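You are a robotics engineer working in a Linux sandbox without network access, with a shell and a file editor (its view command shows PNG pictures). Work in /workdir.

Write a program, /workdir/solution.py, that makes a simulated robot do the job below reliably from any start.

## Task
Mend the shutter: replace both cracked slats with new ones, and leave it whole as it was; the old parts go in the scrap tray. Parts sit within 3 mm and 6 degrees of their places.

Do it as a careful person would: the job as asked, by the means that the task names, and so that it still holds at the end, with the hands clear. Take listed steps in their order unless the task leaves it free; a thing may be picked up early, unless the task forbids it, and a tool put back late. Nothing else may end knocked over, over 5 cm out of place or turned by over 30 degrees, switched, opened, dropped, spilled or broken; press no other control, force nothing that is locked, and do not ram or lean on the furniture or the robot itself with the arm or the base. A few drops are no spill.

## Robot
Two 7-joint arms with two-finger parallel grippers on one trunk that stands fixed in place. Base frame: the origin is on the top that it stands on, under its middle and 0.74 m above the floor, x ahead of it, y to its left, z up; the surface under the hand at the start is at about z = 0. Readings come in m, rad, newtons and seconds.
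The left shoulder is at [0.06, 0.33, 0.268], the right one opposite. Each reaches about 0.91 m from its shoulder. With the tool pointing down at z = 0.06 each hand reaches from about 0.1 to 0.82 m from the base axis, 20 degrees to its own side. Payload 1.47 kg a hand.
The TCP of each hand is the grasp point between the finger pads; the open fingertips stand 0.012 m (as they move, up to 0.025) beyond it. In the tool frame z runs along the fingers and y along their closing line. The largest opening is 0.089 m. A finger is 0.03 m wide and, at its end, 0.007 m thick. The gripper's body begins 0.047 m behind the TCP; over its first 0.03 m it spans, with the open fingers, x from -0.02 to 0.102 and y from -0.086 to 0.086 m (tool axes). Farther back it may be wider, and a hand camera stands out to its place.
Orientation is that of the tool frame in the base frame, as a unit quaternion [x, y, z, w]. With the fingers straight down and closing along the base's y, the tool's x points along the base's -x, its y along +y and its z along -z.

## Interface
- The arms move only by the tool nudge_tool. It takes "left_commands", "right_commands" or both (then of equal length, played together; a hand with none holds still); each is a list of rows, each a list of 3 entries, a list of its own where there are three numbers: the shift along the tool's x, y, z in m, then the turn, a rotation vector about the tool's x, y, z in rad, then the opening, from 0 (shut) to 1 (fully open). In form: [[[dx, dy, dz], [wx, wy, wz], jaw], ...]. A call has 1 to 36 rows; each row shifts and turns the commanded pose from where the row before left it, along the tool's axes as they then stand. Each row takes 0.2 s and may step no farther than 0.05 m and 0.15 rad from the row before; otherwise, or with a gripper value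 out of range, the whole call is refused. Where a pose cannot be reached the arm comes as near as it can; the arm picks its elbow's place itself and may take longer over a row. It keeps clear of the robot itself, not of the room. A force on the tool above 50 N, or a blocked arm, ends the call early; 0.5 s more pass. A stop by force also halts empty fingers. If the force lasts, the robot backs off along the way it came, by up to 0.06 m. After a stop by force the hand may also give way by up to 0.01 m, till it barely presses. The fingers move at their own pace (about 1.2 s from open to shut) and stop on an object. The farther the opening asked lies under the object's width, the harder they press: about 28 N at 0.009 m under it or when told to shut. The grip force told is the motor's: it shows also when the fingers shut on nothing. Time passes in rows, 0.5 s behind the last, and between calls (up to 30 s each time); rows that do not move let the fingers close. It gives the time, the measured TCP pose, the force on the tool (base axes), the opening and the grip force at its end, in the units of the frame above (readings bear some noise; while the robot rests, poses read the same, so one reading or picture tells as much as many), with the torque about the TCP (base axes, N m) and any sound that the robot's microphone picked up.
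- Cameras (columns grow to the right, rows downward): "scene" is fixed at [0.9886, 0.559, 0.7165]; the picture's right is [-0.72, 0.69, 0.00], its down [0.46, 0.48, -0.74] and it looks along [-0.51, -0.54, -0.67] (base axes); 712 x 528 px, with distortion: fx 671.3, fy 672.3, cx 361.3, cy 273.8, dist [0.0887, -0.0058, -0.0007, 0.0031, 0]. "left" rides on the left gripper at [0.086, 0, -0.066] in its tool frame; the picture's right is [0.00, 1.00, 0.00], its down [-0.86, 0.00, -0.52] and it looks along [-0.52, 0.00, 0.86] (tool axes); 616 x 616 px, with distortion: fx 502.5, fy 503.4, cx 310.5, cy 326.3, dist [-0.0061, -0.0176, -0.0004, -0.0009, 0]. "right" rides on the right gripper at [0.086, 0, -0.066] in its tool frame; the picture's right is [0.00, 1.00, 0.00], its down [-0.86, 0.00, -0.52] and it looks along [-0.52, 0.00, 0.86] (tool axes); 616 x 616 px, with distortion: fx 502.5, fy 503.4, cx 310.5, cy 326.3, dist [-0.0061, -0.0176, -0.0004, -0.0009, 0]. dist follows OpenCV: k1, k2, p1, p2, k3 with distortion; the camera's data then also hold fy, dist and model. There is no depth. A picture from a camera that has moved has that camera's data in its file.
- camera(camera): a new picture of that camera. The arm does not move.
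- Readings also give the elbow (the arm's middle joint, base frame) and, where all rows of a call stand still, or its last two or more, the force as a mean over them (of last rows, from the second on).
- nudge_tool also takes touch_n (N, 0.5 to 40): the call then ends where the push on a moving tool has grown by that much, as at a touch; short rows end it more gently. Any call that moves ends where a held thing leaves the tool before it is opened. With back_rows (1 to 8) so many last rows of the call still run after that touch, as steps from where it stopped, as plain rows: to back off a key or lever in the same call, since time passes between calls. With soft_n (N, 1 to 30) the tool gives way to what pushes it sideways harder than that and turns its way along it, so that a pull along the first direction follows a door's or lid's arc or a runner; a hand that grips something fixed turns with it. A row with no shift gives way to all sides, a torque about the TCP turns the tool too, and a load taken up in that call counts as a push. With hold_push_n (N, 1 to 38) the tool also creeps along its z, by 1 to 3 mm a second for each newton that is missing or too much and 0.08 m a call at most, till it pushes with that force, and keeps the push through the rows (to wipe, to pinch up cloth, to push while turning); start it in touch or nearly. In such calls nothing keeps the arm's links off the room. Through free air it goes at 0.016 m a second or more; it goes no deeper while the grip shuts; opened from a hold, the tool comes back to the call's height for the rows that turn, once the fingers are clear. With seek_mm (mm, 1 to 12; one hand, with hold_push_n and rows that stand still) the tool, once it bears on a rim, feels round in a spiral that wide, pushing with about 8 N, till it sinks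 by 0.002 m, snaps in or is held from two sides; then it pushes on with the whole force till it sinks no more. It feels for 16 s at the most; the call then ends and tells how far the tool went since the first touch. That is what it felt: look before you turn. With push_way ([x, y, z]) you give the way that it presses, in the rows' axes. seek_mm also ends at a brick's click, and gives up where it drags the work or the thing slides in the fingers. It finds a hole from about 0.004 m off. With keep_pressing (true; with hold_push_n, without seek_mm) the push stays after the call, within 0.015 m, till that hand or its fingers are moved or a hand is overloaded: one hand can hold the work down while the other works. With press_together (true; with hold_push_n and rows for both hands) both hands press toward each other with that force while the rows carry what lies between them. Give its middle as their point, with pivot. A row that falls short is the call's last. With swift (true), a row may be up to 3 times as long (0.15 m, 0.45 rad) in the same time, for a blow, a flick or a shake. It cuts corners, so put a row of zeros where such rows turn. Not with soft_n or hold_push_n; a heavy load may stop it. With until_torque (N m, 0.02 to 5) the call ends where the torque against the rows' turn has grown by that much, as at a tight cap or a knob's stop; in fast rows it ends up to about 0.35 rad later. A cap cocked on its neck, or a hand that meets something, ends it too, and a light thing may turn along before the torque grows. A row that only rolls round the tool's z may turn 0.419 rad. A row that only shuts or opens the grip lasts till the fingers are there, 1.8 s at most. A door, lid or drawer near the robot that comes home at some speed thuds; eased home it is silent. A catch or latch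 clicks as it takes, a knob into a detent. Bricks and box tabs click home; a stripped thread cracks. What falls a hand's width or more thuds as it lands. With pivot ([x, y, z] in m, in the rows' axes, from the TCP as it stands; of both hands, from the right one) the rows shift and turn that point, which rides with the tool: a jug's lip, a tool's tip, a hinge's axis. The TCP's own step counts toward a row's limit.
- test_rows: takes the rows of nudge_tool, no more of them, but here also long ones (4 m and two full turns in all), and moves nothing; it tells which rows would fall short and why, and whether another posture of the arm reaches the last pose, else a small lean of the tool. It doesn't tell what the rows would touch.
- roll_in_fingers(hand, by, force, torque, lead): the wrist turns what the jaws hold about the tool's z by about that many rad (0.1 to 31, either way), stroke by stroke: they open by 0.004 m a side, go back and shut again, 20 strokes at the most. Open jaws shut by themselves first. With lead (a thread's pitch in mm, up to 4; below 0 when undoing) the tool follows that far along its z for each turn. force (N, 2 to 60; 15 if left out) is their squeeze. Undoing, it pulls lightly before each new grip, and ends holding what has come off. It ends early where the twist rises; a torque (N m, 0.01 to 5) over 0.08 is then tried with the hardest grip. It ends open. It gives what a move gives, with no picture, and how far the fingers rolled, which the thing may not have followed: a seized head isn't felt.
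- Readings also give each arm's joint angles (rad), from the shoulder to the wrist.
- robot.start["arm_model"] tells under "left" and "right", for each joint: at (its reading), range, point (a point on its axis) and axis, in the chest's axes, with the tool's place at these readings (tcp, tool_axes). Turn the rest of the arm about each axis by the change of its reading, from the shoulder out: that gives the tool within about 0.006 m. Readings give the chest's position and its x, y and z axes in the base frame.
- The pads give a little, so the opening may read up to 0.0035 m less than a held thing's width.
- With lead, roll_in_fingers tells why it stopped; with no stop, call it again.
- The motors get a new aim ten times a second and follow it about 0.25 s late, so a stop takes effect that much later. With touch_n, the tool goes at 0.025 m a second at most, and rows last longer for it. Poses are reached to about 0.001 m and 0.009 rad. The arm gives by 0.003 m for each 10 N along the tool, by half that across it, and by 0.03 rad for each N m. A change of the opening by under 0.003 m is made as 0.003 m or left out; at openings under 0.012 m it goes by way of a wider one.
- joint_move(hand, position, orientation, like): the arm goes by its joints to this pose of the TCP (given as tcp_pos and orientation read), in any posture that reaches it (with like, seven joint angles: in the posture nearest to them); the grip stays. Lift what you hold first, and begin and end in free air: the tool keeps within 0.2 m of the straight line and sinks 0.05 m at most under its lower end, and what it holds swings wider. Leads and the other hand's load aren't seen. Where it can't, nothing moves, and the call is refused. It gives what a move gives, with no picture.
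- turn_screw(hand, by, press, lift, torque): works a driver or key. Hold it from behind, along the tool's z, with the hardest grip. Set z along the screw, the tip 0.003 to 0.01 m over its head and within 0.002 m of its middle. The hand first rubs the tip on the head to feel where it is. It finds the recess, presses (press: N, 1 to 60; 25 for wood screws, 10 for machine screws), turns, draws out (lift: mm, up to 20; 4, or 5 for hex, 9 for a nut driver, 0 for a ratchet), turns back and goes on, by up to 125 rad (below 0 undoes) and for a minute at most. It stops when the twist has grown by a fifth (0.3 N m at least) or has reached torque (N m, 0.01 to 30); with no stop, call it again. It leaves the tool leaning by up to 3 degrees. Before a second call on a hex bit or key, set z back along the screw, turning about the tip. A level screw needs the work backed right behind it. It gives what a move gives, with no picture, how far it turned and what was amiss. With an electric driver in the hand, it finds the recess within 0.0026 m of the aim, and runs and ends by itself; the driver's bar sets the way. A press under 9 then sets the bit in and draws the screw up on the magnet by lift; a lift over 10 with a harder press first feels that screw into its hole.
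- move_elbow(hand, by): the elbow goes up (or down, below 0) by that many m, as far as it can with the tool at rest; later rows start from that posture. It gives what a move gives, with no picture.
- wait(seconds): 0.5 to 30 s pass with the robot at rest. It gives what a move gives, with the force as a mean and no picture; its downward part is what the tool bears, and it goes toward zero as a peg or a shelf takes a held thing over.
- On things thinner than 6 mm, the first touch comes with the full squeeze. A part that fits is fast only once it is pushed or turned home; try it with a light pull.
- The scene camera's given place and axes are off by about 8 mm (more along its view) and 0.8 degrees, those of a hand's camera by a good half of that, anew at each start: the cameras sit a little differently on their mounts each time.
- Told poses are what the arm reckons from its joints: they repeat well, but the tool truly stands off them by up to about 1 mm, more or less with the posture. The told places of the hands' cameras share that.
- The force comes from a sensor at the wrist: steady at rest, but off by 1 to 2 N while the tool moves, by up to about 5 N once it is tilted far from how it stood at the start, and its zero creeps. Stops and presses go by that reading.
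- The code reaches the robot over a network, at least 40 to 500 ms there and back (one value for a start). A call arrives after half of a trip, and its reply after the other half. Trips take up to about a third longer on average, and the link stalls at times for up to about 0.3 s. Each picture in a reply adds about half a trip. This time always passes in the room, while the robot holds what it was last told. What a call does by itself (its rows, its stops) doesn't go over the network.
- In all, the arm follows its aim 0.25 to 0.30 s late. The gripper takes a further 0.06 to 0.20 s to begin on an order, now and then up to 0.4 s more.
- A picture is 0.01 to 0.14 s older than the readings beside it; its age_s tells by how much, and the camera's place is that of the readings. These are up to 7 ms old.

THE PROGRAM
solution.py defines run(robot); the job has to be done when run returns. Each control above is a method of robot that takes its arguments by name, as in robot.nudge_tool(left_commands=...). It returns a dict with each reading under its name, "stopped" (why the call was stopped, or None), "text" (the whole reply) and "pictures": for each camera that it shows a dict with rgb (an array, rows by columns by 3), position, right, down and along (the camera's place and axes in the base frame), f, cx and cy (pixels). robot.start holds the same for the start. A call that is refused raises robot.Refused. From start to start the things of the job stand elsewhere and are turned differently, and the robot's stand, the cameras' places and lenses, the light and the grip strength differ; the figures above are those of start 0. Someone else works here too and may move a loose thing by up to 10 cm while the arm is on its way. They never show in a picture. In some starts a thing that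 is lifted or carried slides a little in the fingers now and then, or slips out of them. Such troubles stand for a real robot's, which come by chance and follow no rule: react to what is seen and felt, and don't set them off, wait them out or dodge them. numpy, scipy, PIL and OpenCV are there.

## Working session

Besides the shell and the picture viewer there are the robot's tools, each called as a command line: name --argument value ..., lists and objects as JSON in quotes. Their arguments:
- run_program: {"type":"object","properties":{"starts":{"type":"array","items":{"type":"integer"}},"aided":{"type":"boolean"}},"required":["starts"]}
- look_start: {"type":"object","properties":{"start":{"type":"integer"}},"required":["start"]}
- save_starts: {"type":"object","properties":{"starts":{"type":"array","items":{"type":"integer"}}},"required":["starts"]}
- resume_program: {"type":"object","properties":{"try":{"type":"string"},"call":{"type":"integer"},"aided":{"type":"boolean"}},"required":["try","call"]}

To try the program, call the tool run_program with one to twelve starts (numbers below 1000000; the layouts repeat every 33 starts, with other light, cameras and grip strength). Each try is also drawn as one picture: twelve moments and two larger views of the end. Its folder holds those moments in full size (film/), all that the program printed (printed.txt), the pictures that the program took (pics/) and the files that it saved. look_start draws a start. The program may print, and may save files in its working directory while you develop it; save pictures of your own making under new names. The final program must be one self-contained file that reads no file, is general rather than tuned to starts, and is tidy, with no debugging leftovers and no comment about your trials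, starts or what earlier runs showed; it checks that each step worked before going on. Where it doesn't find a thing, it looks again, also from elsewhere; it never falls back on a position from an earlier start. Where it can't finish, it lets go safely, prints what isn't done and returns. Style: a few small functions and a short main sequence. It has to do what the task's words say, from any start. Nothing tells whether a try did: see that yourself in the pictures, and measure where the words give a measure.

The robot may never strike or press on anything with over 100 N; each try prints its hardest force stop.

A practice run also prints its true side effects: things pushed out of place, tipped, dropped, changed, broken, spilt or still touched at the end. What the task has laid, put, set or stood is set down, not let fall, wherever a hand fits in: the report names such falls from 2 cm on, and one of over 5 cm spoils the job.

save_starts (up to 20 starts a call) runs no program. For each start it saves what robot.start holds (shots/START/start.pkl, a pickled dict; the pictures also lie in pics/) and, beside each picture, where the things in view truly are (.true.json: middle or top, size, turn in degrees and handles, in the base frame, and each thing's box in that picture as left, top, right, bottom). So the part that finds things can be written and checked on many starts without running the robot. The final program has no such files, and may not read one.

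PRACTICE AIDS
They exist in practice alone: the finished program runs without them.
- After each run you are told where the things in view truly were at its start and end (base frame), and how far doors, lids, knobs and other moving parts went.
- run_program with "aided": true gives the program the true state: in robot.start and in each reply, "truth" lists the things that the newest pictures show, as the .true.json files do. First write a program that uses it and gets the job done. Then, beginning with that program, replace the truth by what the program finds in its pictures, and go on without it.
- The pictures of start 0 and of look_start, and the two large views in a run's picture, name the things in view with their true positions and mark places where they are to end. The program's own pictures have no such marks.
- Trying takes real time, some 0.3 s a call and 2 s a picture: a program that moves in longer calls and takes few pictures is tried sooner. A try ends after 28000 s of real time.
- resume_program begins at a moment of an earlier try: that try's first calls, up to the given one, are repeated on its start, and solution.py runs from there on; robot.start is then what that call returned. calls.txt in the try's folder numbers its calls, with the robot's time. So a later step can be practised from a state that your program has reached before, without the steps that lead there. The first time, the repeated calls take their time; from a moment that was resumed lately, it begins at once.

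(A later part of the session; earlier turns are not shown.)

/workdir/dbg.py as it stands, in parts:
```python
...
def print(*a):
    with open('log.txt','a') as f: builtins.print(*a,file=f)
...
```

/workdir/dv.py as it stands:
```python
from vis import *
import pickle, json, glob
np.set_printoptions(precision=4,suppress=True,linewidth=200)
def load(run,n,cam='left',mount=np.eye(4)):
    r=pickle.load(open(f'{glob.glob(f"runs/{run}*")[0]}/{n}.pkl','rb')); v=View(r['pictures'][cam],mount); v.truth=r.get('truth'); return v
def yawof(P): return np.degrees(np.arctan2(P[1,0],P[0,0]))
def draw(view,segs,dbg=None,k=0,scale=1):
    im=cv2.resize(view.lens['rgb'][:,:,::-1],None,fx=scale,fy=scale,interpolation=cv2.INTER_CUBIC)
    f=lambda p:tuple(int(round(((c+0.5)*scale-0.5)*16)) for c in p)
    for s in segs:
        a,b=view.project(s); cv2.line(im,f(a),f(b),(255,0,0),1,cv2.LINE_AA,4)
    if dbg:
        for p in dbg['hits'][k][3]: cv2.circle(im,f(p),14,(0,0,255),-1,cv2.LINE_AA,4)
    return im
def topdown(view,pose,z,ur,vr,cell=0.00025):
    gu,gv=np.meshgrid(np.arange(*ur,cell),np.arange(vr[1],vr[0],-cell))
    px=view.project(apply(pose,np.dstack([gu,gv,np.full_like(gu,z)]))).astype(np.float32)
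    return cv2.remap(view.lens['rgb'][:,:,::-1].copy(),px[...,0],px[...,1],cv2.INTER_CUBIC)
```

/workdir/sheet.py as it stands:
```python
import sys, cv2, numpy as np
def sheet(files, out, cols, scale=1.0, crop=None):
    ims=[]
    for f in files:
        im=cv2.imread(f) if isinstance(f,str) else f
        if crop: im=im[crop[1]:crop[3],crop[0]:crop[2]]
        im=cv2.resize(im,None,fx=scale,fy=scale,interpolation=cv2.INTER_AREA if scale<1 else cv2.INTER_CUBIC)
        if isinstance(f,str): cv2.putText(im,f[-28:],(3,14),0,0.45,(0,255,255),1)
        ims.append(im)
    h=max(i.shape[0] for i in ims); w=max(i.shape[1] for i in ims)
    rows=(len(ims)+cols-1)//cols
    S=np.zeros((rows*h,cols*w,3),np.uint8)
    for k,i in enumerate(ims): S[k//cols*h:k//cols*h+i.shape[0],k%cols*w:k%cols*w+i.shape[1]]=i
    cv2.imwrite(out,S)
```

View /workdir/start0/pics/000_scene.png

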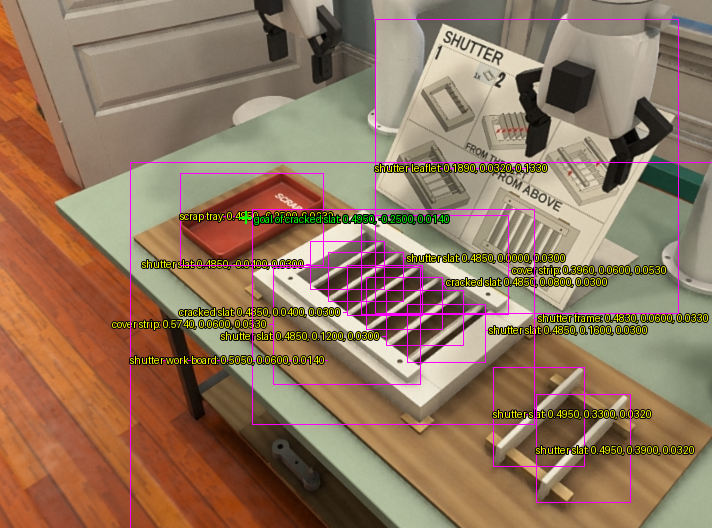

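```bash
cd /workdir && ls runs/007_start1 | head -80; ./lg 007_start1 '.' 170 | head -230
```

```text
calls.txt
film
film.png
log.txt
p003.pkl
p005.pkl
p007.pkl
p009.pkl
p011.pkl
p023.pkl
p029.pkl
p041.pkl
p047.pkl
p053.pkl
p060.pkl
p062.pkl
p064.pkl
p069.pkl
p071.pkl
p079.pkl
p081.pkl
p087.pkl
p094.pkl
p096.pkl
p098.pkl
p103.pkl
p105.pkl
p113.pkl
p115.pkl
p120.pkl
p122.pkl
p135.pkl
p138.pkl
pics
printed.txt
solution.py
== /workdir/runs/007_start1
 # coarse [0.49 0. 0. ] ypr=[-0. 0. 0.] 0.867
 1 r t=4 survey>go>move p=[0.4004,-0.5499,0.3304] f=[0.0,-0.6,0.0] tq=[0.09,0.01,0.0] o=0.0 
 2 l t=8 survey>go>move p=[0.4903,-0.0703,0.26] f=[0.3,0.0,0.3] tq=[-0.02,0.03,0.0] o=0.0889 
 3 PIC left survey>look
 4 l t=11 survey>go>move p=[0.5195,0.0001,0.2599] f=[-0.3,-0.1,0.2] tq=[0.02,-0.05,0.0] o=0.0889 
 5 PIC left survey>look
 6 l t=13 survey>go>move p=[0.52,0.12,0.2009] f=[-0.2,-0.2,-0.4] tq=[-0.01,-0.04,0.02] o=0.0889 
 7 PIC left survey>look
 8 l t=16 survey>go>move p=[0.4899,0.0703,0.2591] f=[-0.5,0.2,0.3] tq=[-0.03,-0.07,-0.01] o=0.0889 
 9 PIC left survey>look
 # coarse2 [0.488 0.014 0. ] ypr=[1. 0. 0.] 0.555
 # survey [0.4861 0.0092 0.0001] ypr=[-0.13 -0.01 -0.07] 0.997 [ 0.5011 -4.711 -1.5085 3.6382 3.5114 -0.2588]
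 # marks [0.02 0. 0.59 0.74 0.09 0. ]
 10 l t=18 remove_strip>go>move p=[0.5752,0.0439,0.1434] f=[0.3,0.0,0.1] tq=[-0.01,0.03,0.0] o=0.0398 
 11 PIC left remove_strip>look
 # shutter [0.4862 0.0094 0. ] ypr=[-0.11 -0. -0.07] 1.000
 12 r t=23 remove_strip>go>move p=[0.4845,-0.1389,0.2] f=[0.1,-0.3,0.2] tq=[0.05,0.03,0.0] o=0.0 
 13 r t=24 remove_strip>go>move p=[0.4859,-0.1392,0.0819] f=[0.3,-0.2,0.1] tq=[0.03,0.07,0.0] o=0.0 
 14 r t=26 remove_strip>advance>move p=[0.4864,-0.1394,0.0701] f=[-0.4,-0.8,1.3] tq=[0.05,0.0,0.01] o=0.0 STOP TOUCH
 15 r t=27 remove_strip>advance>move p=[0.4865,-0.1393,0.07] f=[-5.1,-4.5,15.5] tq=[-0.07,0.28,0.03] o=0.0 
 16 l t=28 remove_strip>go>move p=[0.5746,0.0447,0.093] f=[-0.2,-0.2,0.1] tq=[0.03,-0.03,0.01] o=0.0398 
 17 l t=30 remove_strip>move p=[0.5749,0.0443,0.0734] f=[-0.2,-0.4,0.0] tq=[0.05,-0.03,0.01] o=0.0398 
 18 l t=31 remove_strip>grip>jaws p=[0.5741,0.0445,0.0735] f=[-2.4,0.2,0.5] tq=[0.04,0.08,0.0] o=0.0242 
 19 l t=34 remove_strip>advance>move p=[0.575,0.0436,0.0952] f=[-0.3,-0.1,-0.7] tq=[0.03,-0.05,-0.01] o=0.0242 pop 
 TRUE cover strip [0.575,0.009,0.074] yaw 90.0 tilt 0 [0.067,0.081]
 20 r t=36 remove_strip>advance>move p=[0.4853,-0.1389,0.1437] f=[0.2,-0.3,0.2] tq=[0.04,0.04,0.0] o=0.0 
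 21 r t=40 remove_strip>go>move p=[0.4018,-0.5488,0.3304] f=[0.3,-0.6,0.3] tq=[0.09,0.05,0.0] o=0.0 
 22 l t=43 remove_strip>go>move p=[0.5401,-0.2,0.0956] f=[0.1,-0.1,-0.2] tq=[0.02,0.01,0.0] o=0.0242 
 TRUE cover strip [0.506,-0.2,0.075] yaw 0.0 tilt 0 [0.068,0.082]
 23 PIC left remove_strip>look
 # held [ 1.61 -0.51 -0.07 0.07 0.46 -0.02] 1.000
 24 l t=45 remove_strip>go>move p=[0.5394,-0.2003,0.0488] f=[-0.2,-0.1,-0.5] tq=[0.01,-0.04,0.0] o=0.0242 
 TRUE cover strip [0.505,-0.2,0.028] yaw 0.0 tilt 0 [0.02,0.035]
 25 l t=47 remove_strip>advance>move p=[0.5388,-0.2001,0.0378] f=[-0.2,0.0,1.2] tq=[0.02,0.13,-0.01] o=0.0242 STOP TOUCH
 TRUE cover strip [0.504,-0.2,0.017] yaw 0.0 tilt 0 [0.01,0.023]
 TRUE folded blue shorts [0.4,-0.083,-0.371] yaw 91.0 tilt 0 [-0.379,-0.363]
 26 l t=48 remove_strip>jaws p=[0.5388,-0.2002,0.0378] f=[0.0,-0.3,0.1] tq=[0.05,0.01,0.01] o=0.0339 
 27 l t=50 remove_strip>advance>move p=[0.5384,-0.1998,0.1382] f=[-0.3,0.0,0.2] tq=[0.0,-0.04,0.0] o=0.0339 
 28 l t=53 remove_strip>go>move p=[0.3958,0.0441,0.1419] f=[-0.2,0.2,0.2] tq=[-0.02,-0.03,0.01] o=0.0402 
 29 PIC left remove_strip>look
 # shutter [0.4866 0.0094 0.0004] ypr=[-0.16 -0.03 -0.06] 0.988
 30 r t=57 remove_strip>go>move p=[0.4852,-0.1392,0.2008] f=[0.2,-0.1,0.1] tq=[0.02,0.04,0.0] o=0.0 
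 31 r t=58 remove_strip>go>move p=[0.4864,-0.1393,0.0822] f=[0.3,-0.2,0.3] tq=[0.04,0.06,0.0] o=0.0 
 32 r t=60 remove_strip>advance>move p=[0.487,-0.1393,0.07] f=[-0.3,-0.5,0.7] tq=[0.02,0.0,0.0] o=0.0 STOP TOUCH
 33 r t=62 remove_strip>advance>move p=[0.487,-0.1391,0.0699] f=[-5.3,-4.6,15.2] tq=[-0.06,0.26,0.02] o=0.0 
 34 l t=63 remove_strip>go>move p=[0.3984,0.0446,0.0927] f=[-0.2,0.2,0.0] tq=[-0.03,-0.04,0.0] o=0.0402 
 35 l t=64 remove_strip>move p=[0.3977,0.0443,0.074] f=[0.1,0.0,0.3] tq=[-0.01,0.02,0.0] o=0.0402 
 36 l t=66 remove_strip>grip>jaws p=[0.3968,0.0445,0.0737] f=[-2.6,0.3,0.8] tq=[0.01,0.02,0.02] o=0.0242 
 37 l t=69 remove_strip>advance>move p=[0.3976,0.0447,0.0956] f=[0.1,-0.3,-0.4] tq=[0.06,0.01,0.0] o=0.0242 pop 
 TRUE cover strip [0.398,0.011,0.074] yaw 90.0 tilt 0 [0.068,0.081]
 38 r t=70 remove_strip>advance>move p=[0.4865,-0.1391,0.1447] f=[0.2,-0.5,0.1] tq=[0.08,0.03,-0.01] o=0.0 
 39 r t=74 remove_strip>go>move p=[0.4015,-0.5496,0.3288] f=[0.4,-0.5,0.1] tq=[0.07,0.06,0.0] o=0.0 
 40 l t=77 remove_strip>go>move p=[0.5421,0.2189,0.0955] f=[-0.3,-0.1,0.1] tq=[0.02,-0.06,0.01] o=0.0242 
 TRUE cover strip [0.508,0.219,0.074] yaw 0.0 tilt 0 [0.067,0.081]
 41 PIC left remove_strip>look
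 # held [ 1.79 -0.72 -0.24 0.02 0.32 0.02] 1.000
 42 l t=79 remove_strip>go>move p=[0.5401,0.2201,0.05] f=[-0.2,-0.1,0.3] tq=[0.01,-0.05,0.01] o=0.0242 
 TRUE cover strip [0.506,0.22,0.028] yaw 0.0 tilt 1 [0.021,0.036]
 43 l t=81 remove_strip>advance>move p=[0.5401,0.2206,0.0376] f=[-0.4,0.0,1.1] tq=[0.0,0.13,0.03] o=0.0242 STOP TOUCH
 TRUE cover strip [0.506,0.221,0.017] yaw 0.0 tilt 0 [0.01,0.023]
 44 l t=82 remove_strip>jaws p=[0.5401,0.2206,0.0375] f=[-0.1,0.0,0.2] tq=[0.01,-0.02,0.0] o=0.0339 
 45 l t=84 remove_strip>advance>move p=[0.5387,0.2205,0.1372] f=[-0.4,0.0,-0.1] tq=[0.01,-0.05,0.0] o=0.0339 
 46 l t=85 scrap_slat>go>move p=[0.507,0.036,0.0984] f=[-0.1,-0.2,0.0] tq=[0.02,-0.03,0.0] o=0.0218 
 47 PIC left scrap_slat>look
 # shutter [ 0.487 0.0099 -0.0002] ypr=[-0.1 -0.15 -0.19] 0.988
 48 l t=86 scrap_slat>go>move p=[0.5069,0.0228,0.0764] f=[-0.3,0.1,-0.1] tq=[-0.01,-0.04,0.01] o=0.0218 
 49 l t=89 scrap_slat>move p=[0.5062,0.0025,0.0474] f=[-0.4,0.0,-0.1] tq=[0.0,-0.05,0.03] o=0.0218 
 50 l t=90 scrap_slat>grip>jaws p=[0.5061,0.0027,0.0473] f=[-0.4,-0.1,0.0] tq=[-0.01,-0.05,0.01] o=0.0066 
 51 l t=93 scrap_slat>advance>move p=[0.5064,0.0374,0.0965] f=[-0.3,-0.1,-0.3] tq=[0.01,-0.05,0.02] o=0.0066 
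 TRUE cracked slat [0.486,0.025,0.079] yaw 90.0 tilt 55 [0.062,0.096]
 52 l t=96 scrap_slat>go>move p=[0.5158,-0.1802,0.101] f=[-0.4,-0.3,-0.3] tq=[0.03,-0.05,0.03] o=0.0066 
 TRUE cracked slat [0.495,-0.192,0.083] yaw 90.0 tilt 55 [0.066,0.1]
 53 PIC left scrap_slat>look
 # held [ 2.09 -0.27 3.5 -0.06 -0.12 -0.2 ] 1.000
 # tray [ 0.4904 -0.3061 0.0007] ypr=[ 1.9 -0.16 -0.18] 0.672
 54 l t=97 scrap_slat>go>move p=[0.5088,-0.328,0.076] f=[-0.3,-0.3,0.1] tq=[0.07,-0.06,0.03] o=0.0066 
 TRUE cracked slat [0.489,-0.341,0.058] yaw 92.0 tilt 55 [0.041,0.075]
 55 l t=98 scrap_slat>go>move p=[0.5095,-0.3278,0.0546] f=[-0.4,-0.2,-0.5] tq=[0.02,-0.06,0.03] o=0.0066 
 TRUE cracked slat [0.489,-0.34,0.036] yaw 92.0 tilt 55 [0.02,0.053]
 56 l t=100 scrap_slat>move p=[0.5086,-0.3289,0.0475] f=[-0.2,-0.7,0.5] tq=[0.04,-0.1,0.01] o=0.0066 STOP TOUCH
 TRUE cracked slat [0.489,-0.342,0.03] yaw 92.0 tilt 55 [0.013,0.046]
 57 l t=102 scrap_slat>jaws p=[0.5098,-0.3281,0.0476] f=[-0.1,-0.2,-0.3] tq=[0.01,-0.02,0.0] o=0.0179 
 TRUE cracked slat [0.489,-0.339,0.028] yaw 92.0 tilt 44 [0.013,0.043]
 58 l t=103 scrap_slat>advance>move p=[0.5086,-0.3073,0.0759] f=[-0.3,-0.1,-0.5] tq=[-0.03,-0.03,0.02] o=0.0179 
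 TRUE cracked slat [0.489,-0.337,0.018] yaw 92.0 tilt 0 [0.014,0.021]
 59 l t=104 scrap_slat>go>move p=[0.5081,-0.3079,0.1554] f=[-0.5,-0.2,-0.6] tq=[-0.02,-0.07,0.04] o=0.0179 
 60 PIC left scrap_slat>look
 61 l t=108 fit_slat>go>move p=[0.5244,0.311,0.2201] f=[-0.3,-0.2,0.2] tq=[0.03,-0.05,0.01] o=0.03 
 62 PIC left fit_slat>look
 # slat [0.4952 0.3392 0.0314] ypr=[-0.14 -0.36 -0.17] 0.992 0.919
 63 l t=110 fit_slat>go>move p=[0.5156,0.3398,0.1135] f=[0.0,-0.3,0.2] tq=[0.03,-0.01,0.0] o=0.03 
 TRUE washing tub [0.165,0.525,0.05] yaw 90.0 tilt 0 [0.0,0.1]
 64 PIC left fit_slat>look
 # slat2 [0.4967 0.3394 0.0329] ypr=[-0.07 -0.1 -0.14] 1.000
 65 l t=112 fit_slat>go>move p=[0.5168,0.3383,0.0846] f=[0.1,-0.3,0.0] tq=[0.03,0.02,0.0] o=0.03 
 66 l t=113 fit_slat>move p=[0.5173,0.3396,0.0551] f=[0.1,-0.3,0.3] tq=[0.04,0.01,0.01] o=0.03 
 67 l t=115 fit_slat>grip>jaws p=[0.5174,0.3397,0.0551] f=[0.1,0.5,0.4] tq=[0.0,0.0,0.03] o=0.0066 
 68 l t=117 fit_slat>advance>move p=[0.5168,0.34,0.1052] f=[0.2,-0.1,0.1] tq=[0.01,0.01,0.01] o=0.0066 
 TRUE shutter slat [0.495,0.34,0.082] yaw -93.0 tilt 90 [0.064,0.1]
 69 PIC left fit_slat>look
 # held [-0.41 -0.64 1.15 0.23 0.47 -0.01] 0.833
 70 l t=120 fit_slat>go>move p=[0.5009,0.0363,0.0954] f=[-0.4,-0.3,0.0] tq=[0.07,-0.07,0.03] o=0.0066 
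 TRUE shutter slat [0.479,0.023,0.076] yaw 91.0 tilt 55 [0.058,0.094]
 71 PIC left fit_slat>look
 # shutter [ 0.4872 0.0099 -0.0003] ypr=[-0.09 -0.21 -0.22] 0.993
 # held [ 0.07 0.31 0.42 -0. -0.16 -0.09] 1.000
 72 l t=121 fit_slat>settle>go>move p=[0.5064,0.0287,0.0825] f=[0.0,0.1,-0.1] tq=[0.0,-0.01,0.0] o=0.0066 
 TRUE shutter slat [0.484,0.016,0.063] yaw 91.0 tilt 55 [0.046,0.08]
 73 l t=122 fit_slat>settle>go>move p=[0.5069,0.0279,0.0835] f=[-0.2,-0.3,-0.1] tq=[0.05,-0.04,0.01] o=0.0066 
 74 l t=123 fit_slat>settle>go>move p=[0.507,0.0282,0.0833] f=[-0.4,-0.5,-0.1] tq=[0.07,-0.07,0.03] o=0.0066 
 75 l t=124 fit_slat>settle>go>move p=[0.5074,0.0284,0.0832] f=[-0.2,-0.4,0.0] tq=[0.09,-0.04,0.01] o=0.0066 
 76 l t=127 fit_slat>advance>move p=[0.508,0.0038,0.0486] f=[-0.1,0.4,1.2] tq=[0.07,0.03,-0.05] o=0.0066 STOP TOUCH
 TRUE shutter slat [0.486,-0.01,0.03] yaw 90.0 tilt 55 [0.013,0.046]
 # slat in [0.6647 0.0388 2.8278 0.8479 5.2116 2.9778]
 77 l t=129 fit_slat>jaws p=[0.5079,0.0039,0.0485] f=[0.0,-0.1,0.1] tq=[0.02,-0.01,-0.01] o=0.0199 
 78 l t=130 fit_slat>advance>move p=[0.5072,0.0383,0.0973] f=[-0.5,-0.4,0.1] tq=[0.06,-0.06,0.03] o=0.0199 
 79 PIC left fit_slat>look
 80 l t=131 scrap_slat>go>move p=[0.507,0.0766,0.0974] f=[0.1,-0.1,-0.1] tq=[0.02,0.0,-0.01] o=0.0226 
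 81 PIC left scrap_slat>look
 # shutter [ 0.4872 0.0098 -0.0002] ypr=[-0.1 -0.11 -0.19] 1.000
 82 l t=133 scrap_slat>go>move p=[0.507,0.0636,0.0765] f=[0.0,-0.5,0.2] tq=[0.07,-0.01,0.0] o=0.0226 
 83 l t=136 scrap_slat>move p=[0.5072,0.0424,0.0479] f=[-0.4,0.2,-0.1] tq=[-0.02,-0.06,0.03] o=0.0226 
 84 l t=138 scrap_slat>grip>jaws p=[0.5076,0.0424,0.0477] f=[-1.4,1.2,0.7] tq=[0.04,-0.03,0.03] o=0.0066 
 85 l t=141 scrap_slat>advance>move p=[0.5072,0.0766,0.0959] f=[-0.4,-0.3,-0.1] tq=[0.05,-0.06,0.02] o=0.0066 
 TRUE cracked slat [0.486,0.064,0.078] yaw 90.0 tilt 55 [0.061,0.095]
 86 l t=144 scrap_slat>go>move p=[0.5176,-0.1805,0.1009] f=[-0.1,-0.5,-0.1] tq=[0.09,-0.03,0.01] o=0.0066 
 87 PIC left scrap_slat>look
 # held [ 0.24 -1.05 2.63 -0.02 -0.27 -0.3 ] 1.000
 # tray [ 0.4906 -0.3062 0.0004] ypr=[ 1.9 -0.12 -0.18] 0.499
 88 l t=145 scrap_slat>go>move p=[0.5097,-0.2806,0.0763] f=[0.2,0.3,-0.1] tq=[-0.01,-0.01,-0.02] o=0.0066 
 TRUE cracked slat [0.489,-0.294,0.058] yaw 92.0 tilt 55 [0.041,0.075]
 89 l t=146 scrap_slat>go>move p=[0.5085,-0.2818,0.0547] f=[-0.1,-0.2,0.1] tq=[0.07,-0.02,0.01] o=0.0066 
 TRUE cracked slat [0.488,-0.295,0.037] yaw 91.0 tilt 55 [0.019,0.054]
 90 l t=148 scrap_slat>move p=[0.5098,-0.2809,0.0477] f=[-0.5,-0.1,0.9] tq=[0.02,-0.08,0.03] o=0.0066 STOP TOUCH
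 TRUE cracked slat [0.489,-0.294,0.03] yaw 92.0 tilt 55 [0.013,0.046]
 91 l t=149 scrap_slat>jaws p=[0.5086,-0.281,0.0477] f=[-0.1,-0.2,0.1] tq=[0.04,-0.03,0.01] o=0.0179 
 TRUE cracked slat [0.489,-0.292,0.028] yaw 92.0 tilt 44 [0.013,0.043]
 92 l t=151 scrap_slat>advance>move p=[0.5079,-0.2605,0.0762] f=[-0.2,-0.4,0.1] tq=[0.06,-0.04,0.01] o=0.0179 
 TRUE cracked slat [0.489,-0.287,0.018] yaw 93.0 tilt 0 [0.014,0.021]
 93 l t=152 scrap_slat>go>move p=[0.5082,-0.261,0.1563] f=[-0.3,0.0,-0.1] tq=[0.01,-0.04,0.02] o=0.0179 
 94 PIC left scrap_slat>look
 95 l t=157 fit_slat>go>move p=[0.5273,0.3106,0.221] f=[0.4,0.0,0.4] tq=[-0.01,0.05,0.01] o=0.03 
 96 PIC left fit_slat>look
 # slat [0.4937 0.2773 0.0304] ypr=[-0.19 -5.21 -0.21] 0.969 0.917
 97 l t=158 fit_slat>go>move p=[0.5139,0.2795,0.1121] f=[-0.1,0.0,0.2] tq=[0.0,-0.01,0.0] o=0.03 
 98 PIC left fit_slat>look
 # slat2 [0.4954 0.2786 0.032 ] ypr=[-0.05 -3.65 -0.12] 0.917
 99 l t=160 fit_slat>go>move p=[0.5153,0.278,0.0844] f=[0.0,0.1,0.4] tq=[-0.02,0.01,0.01] o=0.03 
100 l t=162 fit_slat>move p=[0.5154,0.2786,0.0534] f=[-0.1,0.0,0.5] tq=[-0.01,-0.02,0.01] o=0.03 
101 l t=163 fit_slat>grip>jaws p=[0.5155,0.2793,0.0537] f=[0.9,2.4,0.6] tq=[0.08,0.01,0.01] o=0.0066 
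102 l t=165 fit_slat>advance>move p=[0.5152,0.2787,0.1046] f=[-0.2,0.0,-0.1] tq=[-0.01,-0.04,0.0] o=0.0066 
 TRUE shutter slat [0.495,0.279,0.083] yaw -93.0 tilt 90 [0.065,0.101]
103 PIC left fit_slat>look
 # held [ 1.56 -0.49 2.45 0.24 0.45 -0.07] 0.968
104 l t=168 fit_slat>go>move p=[0.4971,0.076,0.0937] f=[-0.1,-0.2,-0.4] tq=[0.01,-0.02,0.0] o=0.0066 
 TRUE shutter slat [0.477,0.064,0.076] yaw 91.0 tilt 55 [0.058,0.093]
105 PIC left fit_slat>look
 # shutter [ 0.487 0.0095 -0.0002] ypr=[-0.14 -0.1 -0.18] 1.000
 # held [ 0.47 0.08 0.79 -0.07 -0.11 -0.07] 1.000
106 l t=170 fit_slat>settle>go>move p=[0.5049,0.0668,0.082] f=[-0.1,-0.1,0.1] tq=[0.04,-0.02,0.01] o=0.0066 
 TRUE shutter slat [0.485,0.055,0.064] yaw 91.0 tilt 55 [0.047,0.081]
107 l t=172 fit_slat>settle>go>move p=[0.5049,0.0669,0.0819] f=[-0.4,0.0,0.0] tq=[0.02,-0.06,0.03] o=0.0066 
108 l t=173 fit_slat>settle>go>move p=[0.5047,0.0655,0.081] f=[0.0,-0.1,0.0] tq=[0.03,-0.02,0.0] o=0.0066 
109 l t=174 fit_slat>settle>go>move p=[0.5045,0.0668,0.0817] f=[0.0,-0.2,-0.2] tq=[0.03,-0.02,0.0] o=0.0066 
110 l t=177 fit_slat>advance>move p=[0.5054,0.0421,0.0472] f=[0.1,0.6,1.3] tq=[0.05,-0.05,0.02] o=0.0066 STOP TOUCH
 TRUE shutter slat [0.485,0.03,0.03] yaw 90.0 tilt 55 [0.013,0.046]
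 # slat in [ 0.5919 -0.1318 2.625 1.983 1.4713 -0.6908]
111 l t=178 fit_slat>jaws p=[0.5053,0.042,0.0472] f=[-0.2,-0.1,0.1] tq=[0.01,-0.04,0.02] o=0.0199 
112 l t=180 fit_slat>advance>move p=[0.5038,0.0773,0.0964] f=[-0.4,-0.4,-0.3] tq=[0.03,-0.06,0.03] o=0.0199 
113 PIC left fit_slat>look
114 l t=182 fit_strip>go>move p=[0.5419,0.22,0.1967] f=[0.0,-0.2,0.2] tq=[0.02,-0.01,0.01] o=0.0359 
115 PIC left fit_strip>look
 # strip [0.507 0.2199 0.0165] ypr=[-0.18 -0. -0.03] 0.899 1.000
116 l t=184 fit_strip>go>move p=[0.5417,0.2203,0.0569] f=[-0.2,-0.2,0.4] tq=[0.02,-0.02,0.01] o=0.0359 
117 l t=185 fit_strip>move p=[0.5421,0.2191,0.0371] f=[-0.1,-0.3,0.3] tq=[0.04,-0.01,0.0] o=0.0359 
118 l t=187 fit_strip>grip>jaws p=[0.5421,0.219,0.0375] f=[0.1,-0.2,0.6] tq=[0.01,-0.03,-0.01] o=0.0242 
119 l t=188 fit_strip>advance>move p=[0.5427,0.219,0.0978] f=[-0.1,-0.1,0.3] tq=[0.01,-0.04,0.0] o=0.0242 
 TRUE cover strip [0.507,0.219,0.077] yaw 0.0 tilt 0 [0.07,0.083]
120 PIC left fit_strip>look
 # held [-0.11 -0.6 0.26 -0.01 0.34 -0.08] 1.000
121 l t=192 fit_strip>go>move p=[0.4377,0.0447,0.0912] f=[0.2,0.1,-0.2] tq=[0.01,0.04,0.01] o=0.0242 
 TRUE cover strip [0.438,0.009,0.07] yaw 90.0 tilt 1 [0.062,0.078]
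122 PIC left fit_strip>look
 # shutter [0.4868 0.0099 0.0001] ypr=[-0.11 -0.1 -0.2 ] 0.937
 # held [-1.6 0.09 0.46 0.05 0.39 -0.18] 0.894
123 l t=193 fit_strip>go>move p=[0.3965,0.0462,0.092] f=[-0.1,-0.3,-0.3] tq=[0.06,0.0,0.01] o=0.0242 
 TRUE cover strip [0.396,0.01,0.071] yaw 90.0 tilt 0 [0.064,0.078]
124 l t=194 fit_strip>settle>go>move p=[0.3973,0.0471,0.0854] f=[-0.1,-0.2,-0.1] tq=[0.05,-0.01,0.02] o=0.0242 
 TRUE cover strip [0.397,0.011,0.064] yaw 90.0 tilt 1 [0.056,0.073]
125 l t=195 fit_strip>settle>go>move p=[0.3974,0.047,0.0853] f=[-0.1,-0.1,-0.1] tq=[0.02,-0.02,0.01] o=0.0242 
126 l t=196 fit_strip>settle>go>move p=[0.3966,0.0462,0.0861] f=[-0.1,0.0,-0.2] tq=[0.02,-0.02,0.01] o=0.0242 
127 l t=197 fit_strip>settle>go>move p=[0.3969,0.0463,0.0849] f=[0.2,-0.3,0.0] tq=[0.05,0.03,0.01] o=0.0242 
128 l t=199 fit_strip>advance>move p=[0.3969,0.0461,0.0748] f=[-0.8,0.4,1.4] tq=[-0.21,-0.05,0.01] o=0.0242 STOP TOUCH
 # strip in [-0.7526 0.2189 2.7145 2.7254 9.6281 -2.6697]
129 l t=200 fit_strip>advance>move p=[0.3971,0.0462,0.0745] f=[-2.6,0.8,5.0] tq=[-0.22,0.06,0.01] o=0.0242 
130 l t=201 fit_strip>advance>move p=[0.3971,0.0462,0.0745] f=[-2.0,1.3,8.9] tq=[-0.12,0.09,-0.03] o=0.0242 
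131 l t=202 fit_strip>advance>move p=[0.3972,0.0462,0.0744] f=[-5.5,2.2,14.6] tq=[-0.08,0.13,0.04] o=0.0242 
132 l t=203 fit_strip>advance>move p=[0.3972,0.0461,0.0743] f=[-7.4,4.1,19.4] tq=[-0.09,0.13,0.03] o=0.0242 
133 l t=204 fit_strip>advance>move p=[0.3969,0.0468,0.0748] f=[-1.0,-1.3,1.1] tq=[-0.14,-0.01,-0.05] o=0.0242 
134 l t=205 fit_strip>advance>move p=[0.397,0.0466,0.0756] f=[-0.2,-0.8,0.0] tq=[0.04,0.01,0.0] o=0.0242 
135 PIC left fit_strip>look
136 l t=207 fit_strip>jaws p=[0.3971,0.0466,0.0755] f=[0.0,0.0,0.4] tq=[0.0,0.0,0.01] o=0.0402 
137 l t=208 fit_strip>advance>move p=[0.3966,0.0459,0.1461] f=[0.2,-0.1,0.4] tq=[0.02,0.04,0.01] o=0.0402 
138 PIC left fit_strip>look
139 l t=212 fit_strip>go>move p=[0.5321,-0.1901,0.1942] f=[0.0,-0.1,0.9] tq=[0.01,0.0,0.0] o=0.0359 
140 l t=213 go>move p=[0.5315,-0.1892,0.1985] f=[-0.3,-0.3,0.7] tq=[0.04,-0.05,0.0] o=0.0359 
```

```bash
cd /workdir && python -c "
from dv import *
from sheet import sheet
ims=[load('007_start1',f'p{n:03d}').lens['rgb'][:,:,::-1].copy() for n in (3,5,7,9,23,53,62,71,94,115,122,138)]
sheet(ims,'v/a.png',4,0.7)
"; cat runs/007_start1/printed.txt | head -30; ls shots/0; cat shots/0/*scene*.true.json | head -80
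```

```text
NOT DONE: the left hand did not get to its place: None
Traceback (most recent call last):
  File "/workdir/job.py", line 315, in run
    job.fit_strip(side, spots[side])
    ~~~~~~~~~~~~~^^^^^^^^^^^^^^^^^^^
  File "/workdir/job.py", line 274, in fit_strip
    arm.go(raised(spot @ STRIP_GRASP, 0.16))
    ~~~~~~^^^^^^^^^^^^^^^^^^^^^^^^^^^^^^^^^^
  File "/workdir/job.py", line 116, in go
    raise Trouble(f"the {self.hand} hand did not get to its place: {stopped}")
job.Trouble: the left hand did not get to its place: None

During handling of the above exception, another exception occurred:

Traceback (most recent call last):
  File "solution.py", line 5, in run
    job.run(dbg.Spy(robot))
    ~~~~~~~^^^^^^^^^^^^^^^^
  File "/workdir/job.py", line 319, in run
    job.left.go(raised(job.left.pose, 0.1))
    ~~~~~~~~~~~^^^^^^^^^^^^^^^^^^^^^^^^^^^^
  File "/workdir/job.py", line 116, in go
    raise Trouble(f"the {self.hand} hand did not get to its place: {stopped}")
job.Trouble: the left hand did not get to its place: None
pics
start.pklcat: 'shots/0/*scene*.true.json': No such file or directory
```

View /workdir/v/a.png

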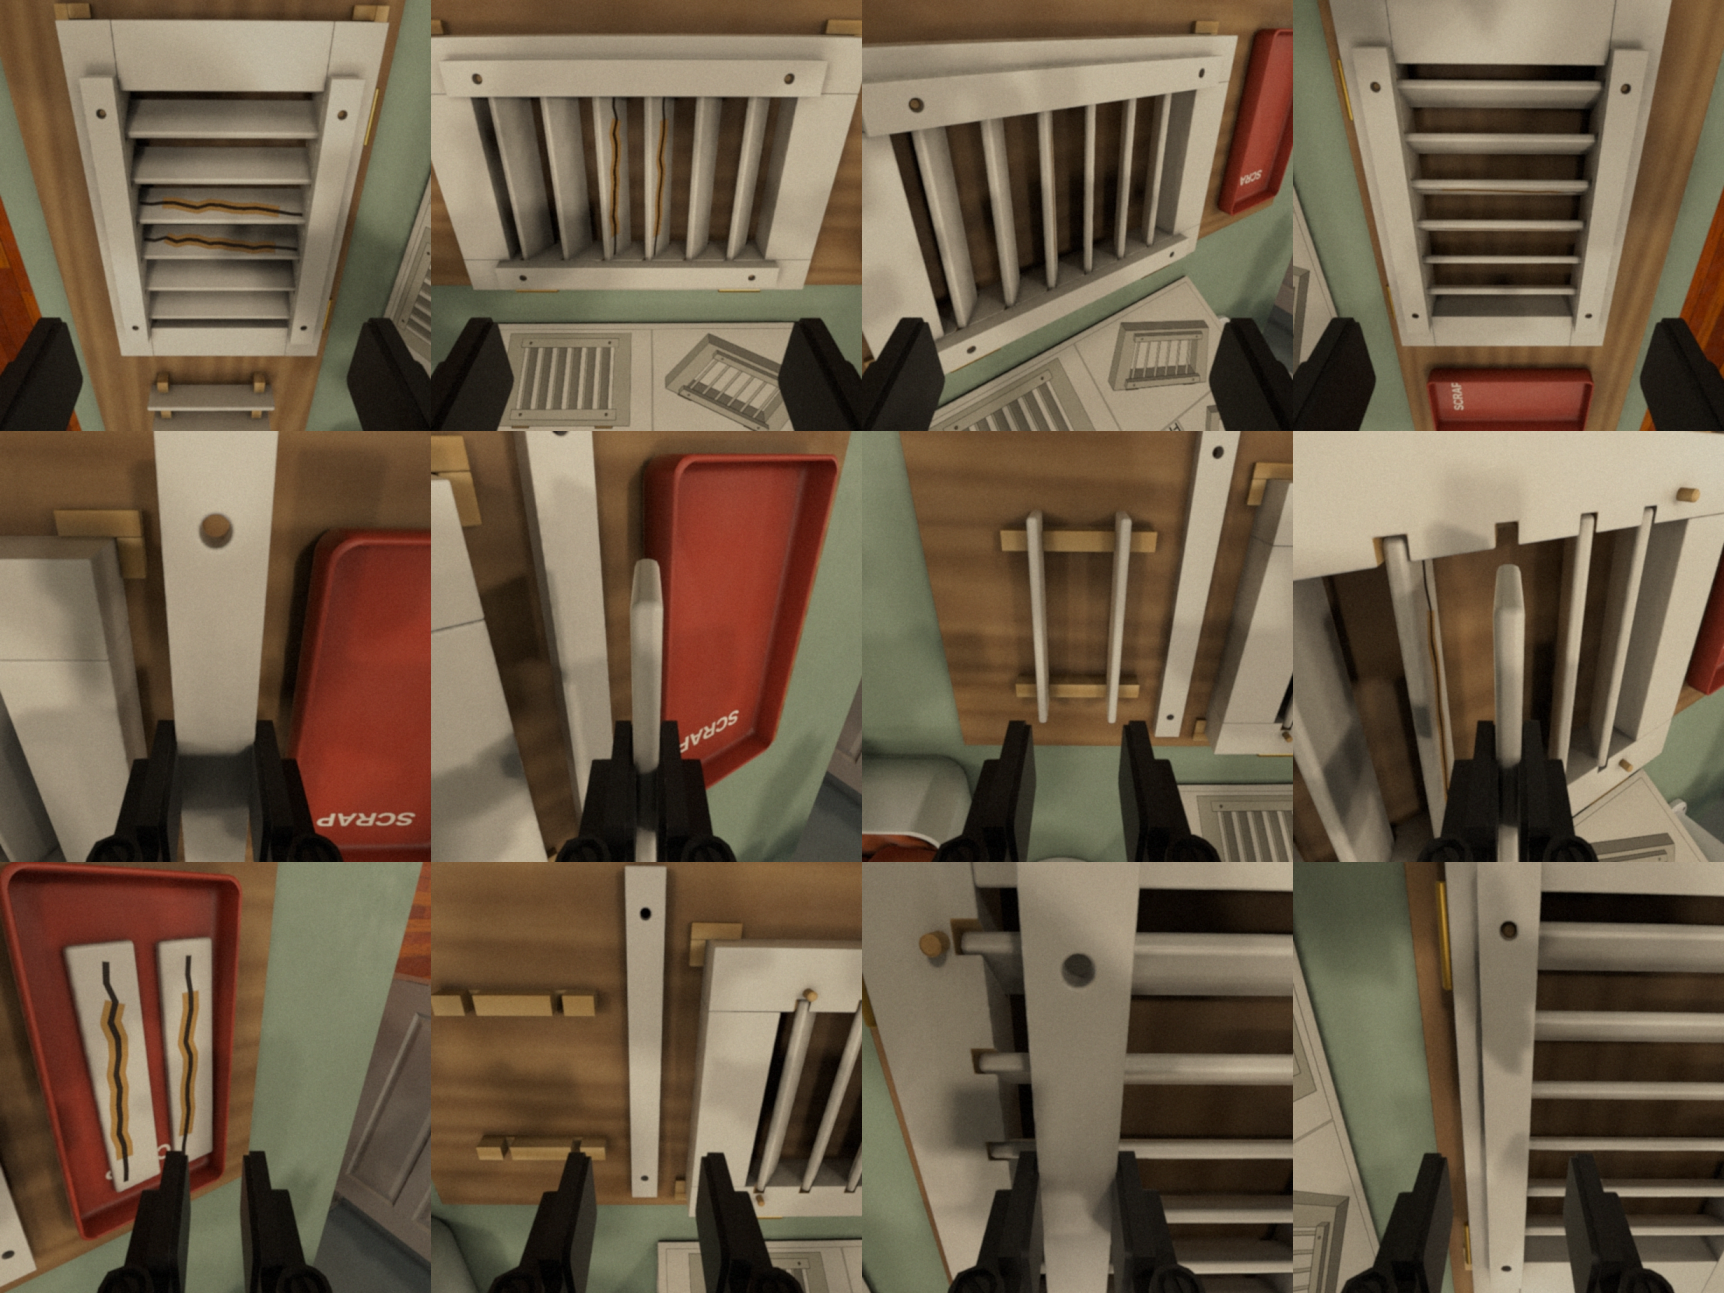

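```bash
cd /workdir && python -c "
import pickle, numpy as np, cv2, json
s=pickle.load(open('shots/0/start.pkl','rb'))
print(s.keys())
print(json.dumps(s['arm_model'],default=lambda x:np.round(x,4).tolist())[:3000])
im=s['pictures']['scene']['rgb'][:,:,::-1]
cv2.imwrite('v/a.png',cv2.resize(im[10:300,360:640],None,fx=3.5,fy=3.5,interpolation=cv2.INTER_CUBIC))
"; ls shots/0/pics; cat shots/0/pics/000_scene.true.json | head -c 2500
```

```text
dict_keys(['stopped', 'text', 'time_s', 'left_tcp_pos', 'left_orientation', 'left_ft_force', 'left_ft_torque', 'left_opening', 'left_gripper_force', 'left_joint angles', 'left_elbow', 'right_tcp_pos', 'right_orientation', 'right_ft_force', 'right_ft_torque', 'right_opening', 'right_gripper_force', 'right_joint angles', 'right_elbow', 'chest position', 'chest axes', 'pictures', 'arm_model'])
{"left": {"at": [1.19363, -0.66654, -0.70058, 2.23315, -0.41329, 1.45979, -2.485], "range": [[-3.05433, 3.05433], [-2.02458, 2.05949], [-3.05433, 3.05433], [-0.05236, 3.15905], [-3.05433, 3.05433], [-1.65806, 3.10669], [-3.05433, 3.05433]], "point": [[0.06, 0.33, 0.0], [0.06, 0.33, 0.0], [-0.0067, 0.4984, 0.2303], [0.0364, 0.4816, 0.2551], [0.3311, 0.2936, 0.2878], [0.3311, 0.2936, 0.2878], [0.3914, 0.2472, 0.1909]], "axis": [[0.0, 0.0, -1.0], [0.9297, 0.3683, 0.0], [0.2277, -0.5749, -0.7859], [0.5242, 0.7526, -0.3986], [-0.7871, 0.6068, 0.1105], [0.6106, 0.792, 0.0006], [-0.0005, -0.0004, 1.0]], "slides": [false, false, false, false, false, false, false], "tcp": [0.3915, 0.2473, 0.0411], "tool_axes": [[-1.0, 0.0002, -0.0005], [0.0002, 1.0, 0.0004], [0.0005, 0.0004, -1.0]]}, "right": {"at": [1.42873, -0.46251, -0.85626, 2.1129, -0.35256, 1.35682, -2.43578], "range": [[-3.05433, 3.05433], [-2.02458, 2.05949], [-3.05433, 3.05433], [-0.05236, 3.15905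], [-3.05433, 3.05433], [-1.65806, 3.10669], [-3.05433, 3.05433]], "point": [[0.06, -0.33, 0.0], [0.06, -0.33, 0.0], [0.0415, -0.4594, 0.2622], [0.0851, -0.4346, 0.2776], [0.3691, -0.228, 0.2764], [0.3691, -0.228, 0.2764], [0.4271, -0.1787, 0.1794]], "axis": [[0.0, 0.0, 1.0], [-0.9899, 0.1416, 0.0], [-0.0632, -0.4418, 0.8949], [-0.5529, 0.762, 0.3371], [0.7444, 0.6335, -0.2112], [-0.6482, 0.7615, -0.0005], [0.0012, 0.0004, -1.0]], "slides": [false, false, false, false, false, false, false], "tcp": [0.4272, -0.1786, 0.0297], "tool_axes": [[-1.0, 0.0007, -0.0012], [0.0007, 1.0, 0.0004], [0.0012, 0.0004, -1.0]]}}
000_left.json
000_left.png
000_left.true.json
000_right.json
000_right.png
000_right.true.json
000_scene.json
000_scene.png
000_scene.true.json
{"time_s": 0.0, "things": [{"name": "shutter slat", "centre": [0.485, -0.04, 0.03], "size": [0.036, 0.168, 0.007], "yaw": 90.0, "tilt": 55, "foot_top_z": [0.013, 0.046], "box": [310, 241, 384, 289]}, {"name": "shutter slat", "centre": [0.485, 0.0, 0.03], "size": [0.036, 0.168, 0.007], "yaw": 90.0, "tilt": 55, "foot_top_z": [0.013, 0.046], "box": [328, 252, 403, 301]}, {"name": "shutter slat", "centre": [0.495, 0.33, 0.032], "size": [0.036, 0.168, 0.007], "yaw": -174.0, "tilt": 90, "foot_top_z": [0.014, 0.05], "box": [493, 367, 584, 466]}, {"name": "shutter slat", "centre": [0.495, 0.39, 0.032], "size": [0.036, 0.168, 0.007], "yaw": -174.0, "tilt": 90, "foot_top_z": [0.014, 0.05], "box": [536, 394, 630, 502]}, {"name": "shutter slat", "centre": [0.485, 0.12, 0.03], "size": [0.036, 0.168, 0.007], "yaw": 90.0, "tilt": 55, "foot_top_z": [0.013, 0.046], "box": [386, 290, 463, 345]}, {"name": "shutter slat", "centre": [0.485, 0.16, 0.03], "size": [0.036, 0.168, 0.007], "yaw": 90.0, "tilt": 55, "foot_top_z": [0.013, 0.046], "box":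 [407, 304, 485, 362]}, {"name": "cover strip", "centre": [0.574, 0.06, 0.053], "size": [0.27, 0.024, 0.013], "yaw": 90.0, "tilt": 0, "foot_top_z": [0.046, 0.059], "box": [273, 267, 420, 384]}, {"name": "cover strip", "centre": [0.396, 0.06, 0.053], "size": [0.27, 0.024, 0.013], "yaw": 90.0, "tilt": 0, "foot_top_z": [0.046, 0.059], "box": [361, 215, 508, 314]}, {"name": "cracked slat", "centre": [0.485, 0.04, 0.03], "size": [0.036, 0.168, 0.007], "yaw": 90.0, "tilt": 55, "foot_top_z": [0.013, 0.046], "box": [347, 265, 422, 315]}, {"name": "cracked slat", "centre": [0.485, 0.08, 0.03], "size": [0.036, 0.168, 0.007], "yaw": 90.0, "tilt": 55, "foot_top_z": [0.013, 0.046], "box": [366, 277, 442, 329]}, {"name": "scrap tray", "top": [0.495, -0.25, 0.014], "size": [0.114, 0.214], "yaw": 90.0}, {"name": "scrap tray", "centre": [0.495, -0.25, 0.023], "size": [0.12, 0.22, 0.025], "yaw": 90.0, "tilt": 0, "foot_top_z": [0.01, 0.035], "box": [180, 173, 323, 265]}, {"name": "shutter frame", "centre": [0.483, 0.06, 0.033], "size": [0.34, 0.235, 0.045], "yaw": 90.0, "tilt": 0, "foot_top_z": [0.01, 0.055], "box": [252, 209, 534, 424]}, {"name": "shutter leaflet", "centre": [0.189, 0.032, 0.133], "size": [0.42, 0.193, 0.265], "yaw": 87.0, "tilt": 0, "foot_top_z": [0.0, 0.265], "box": [375, 19, 678, 313]}, {"name": "shutter work board", "centre": [0.505, 0.06, 0.014], "size": [0.84, 0.32, 0.028], "yaw": 90.0, "tilt": 0, "foot_top_z": [0.0, 0.028], "box": 
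```

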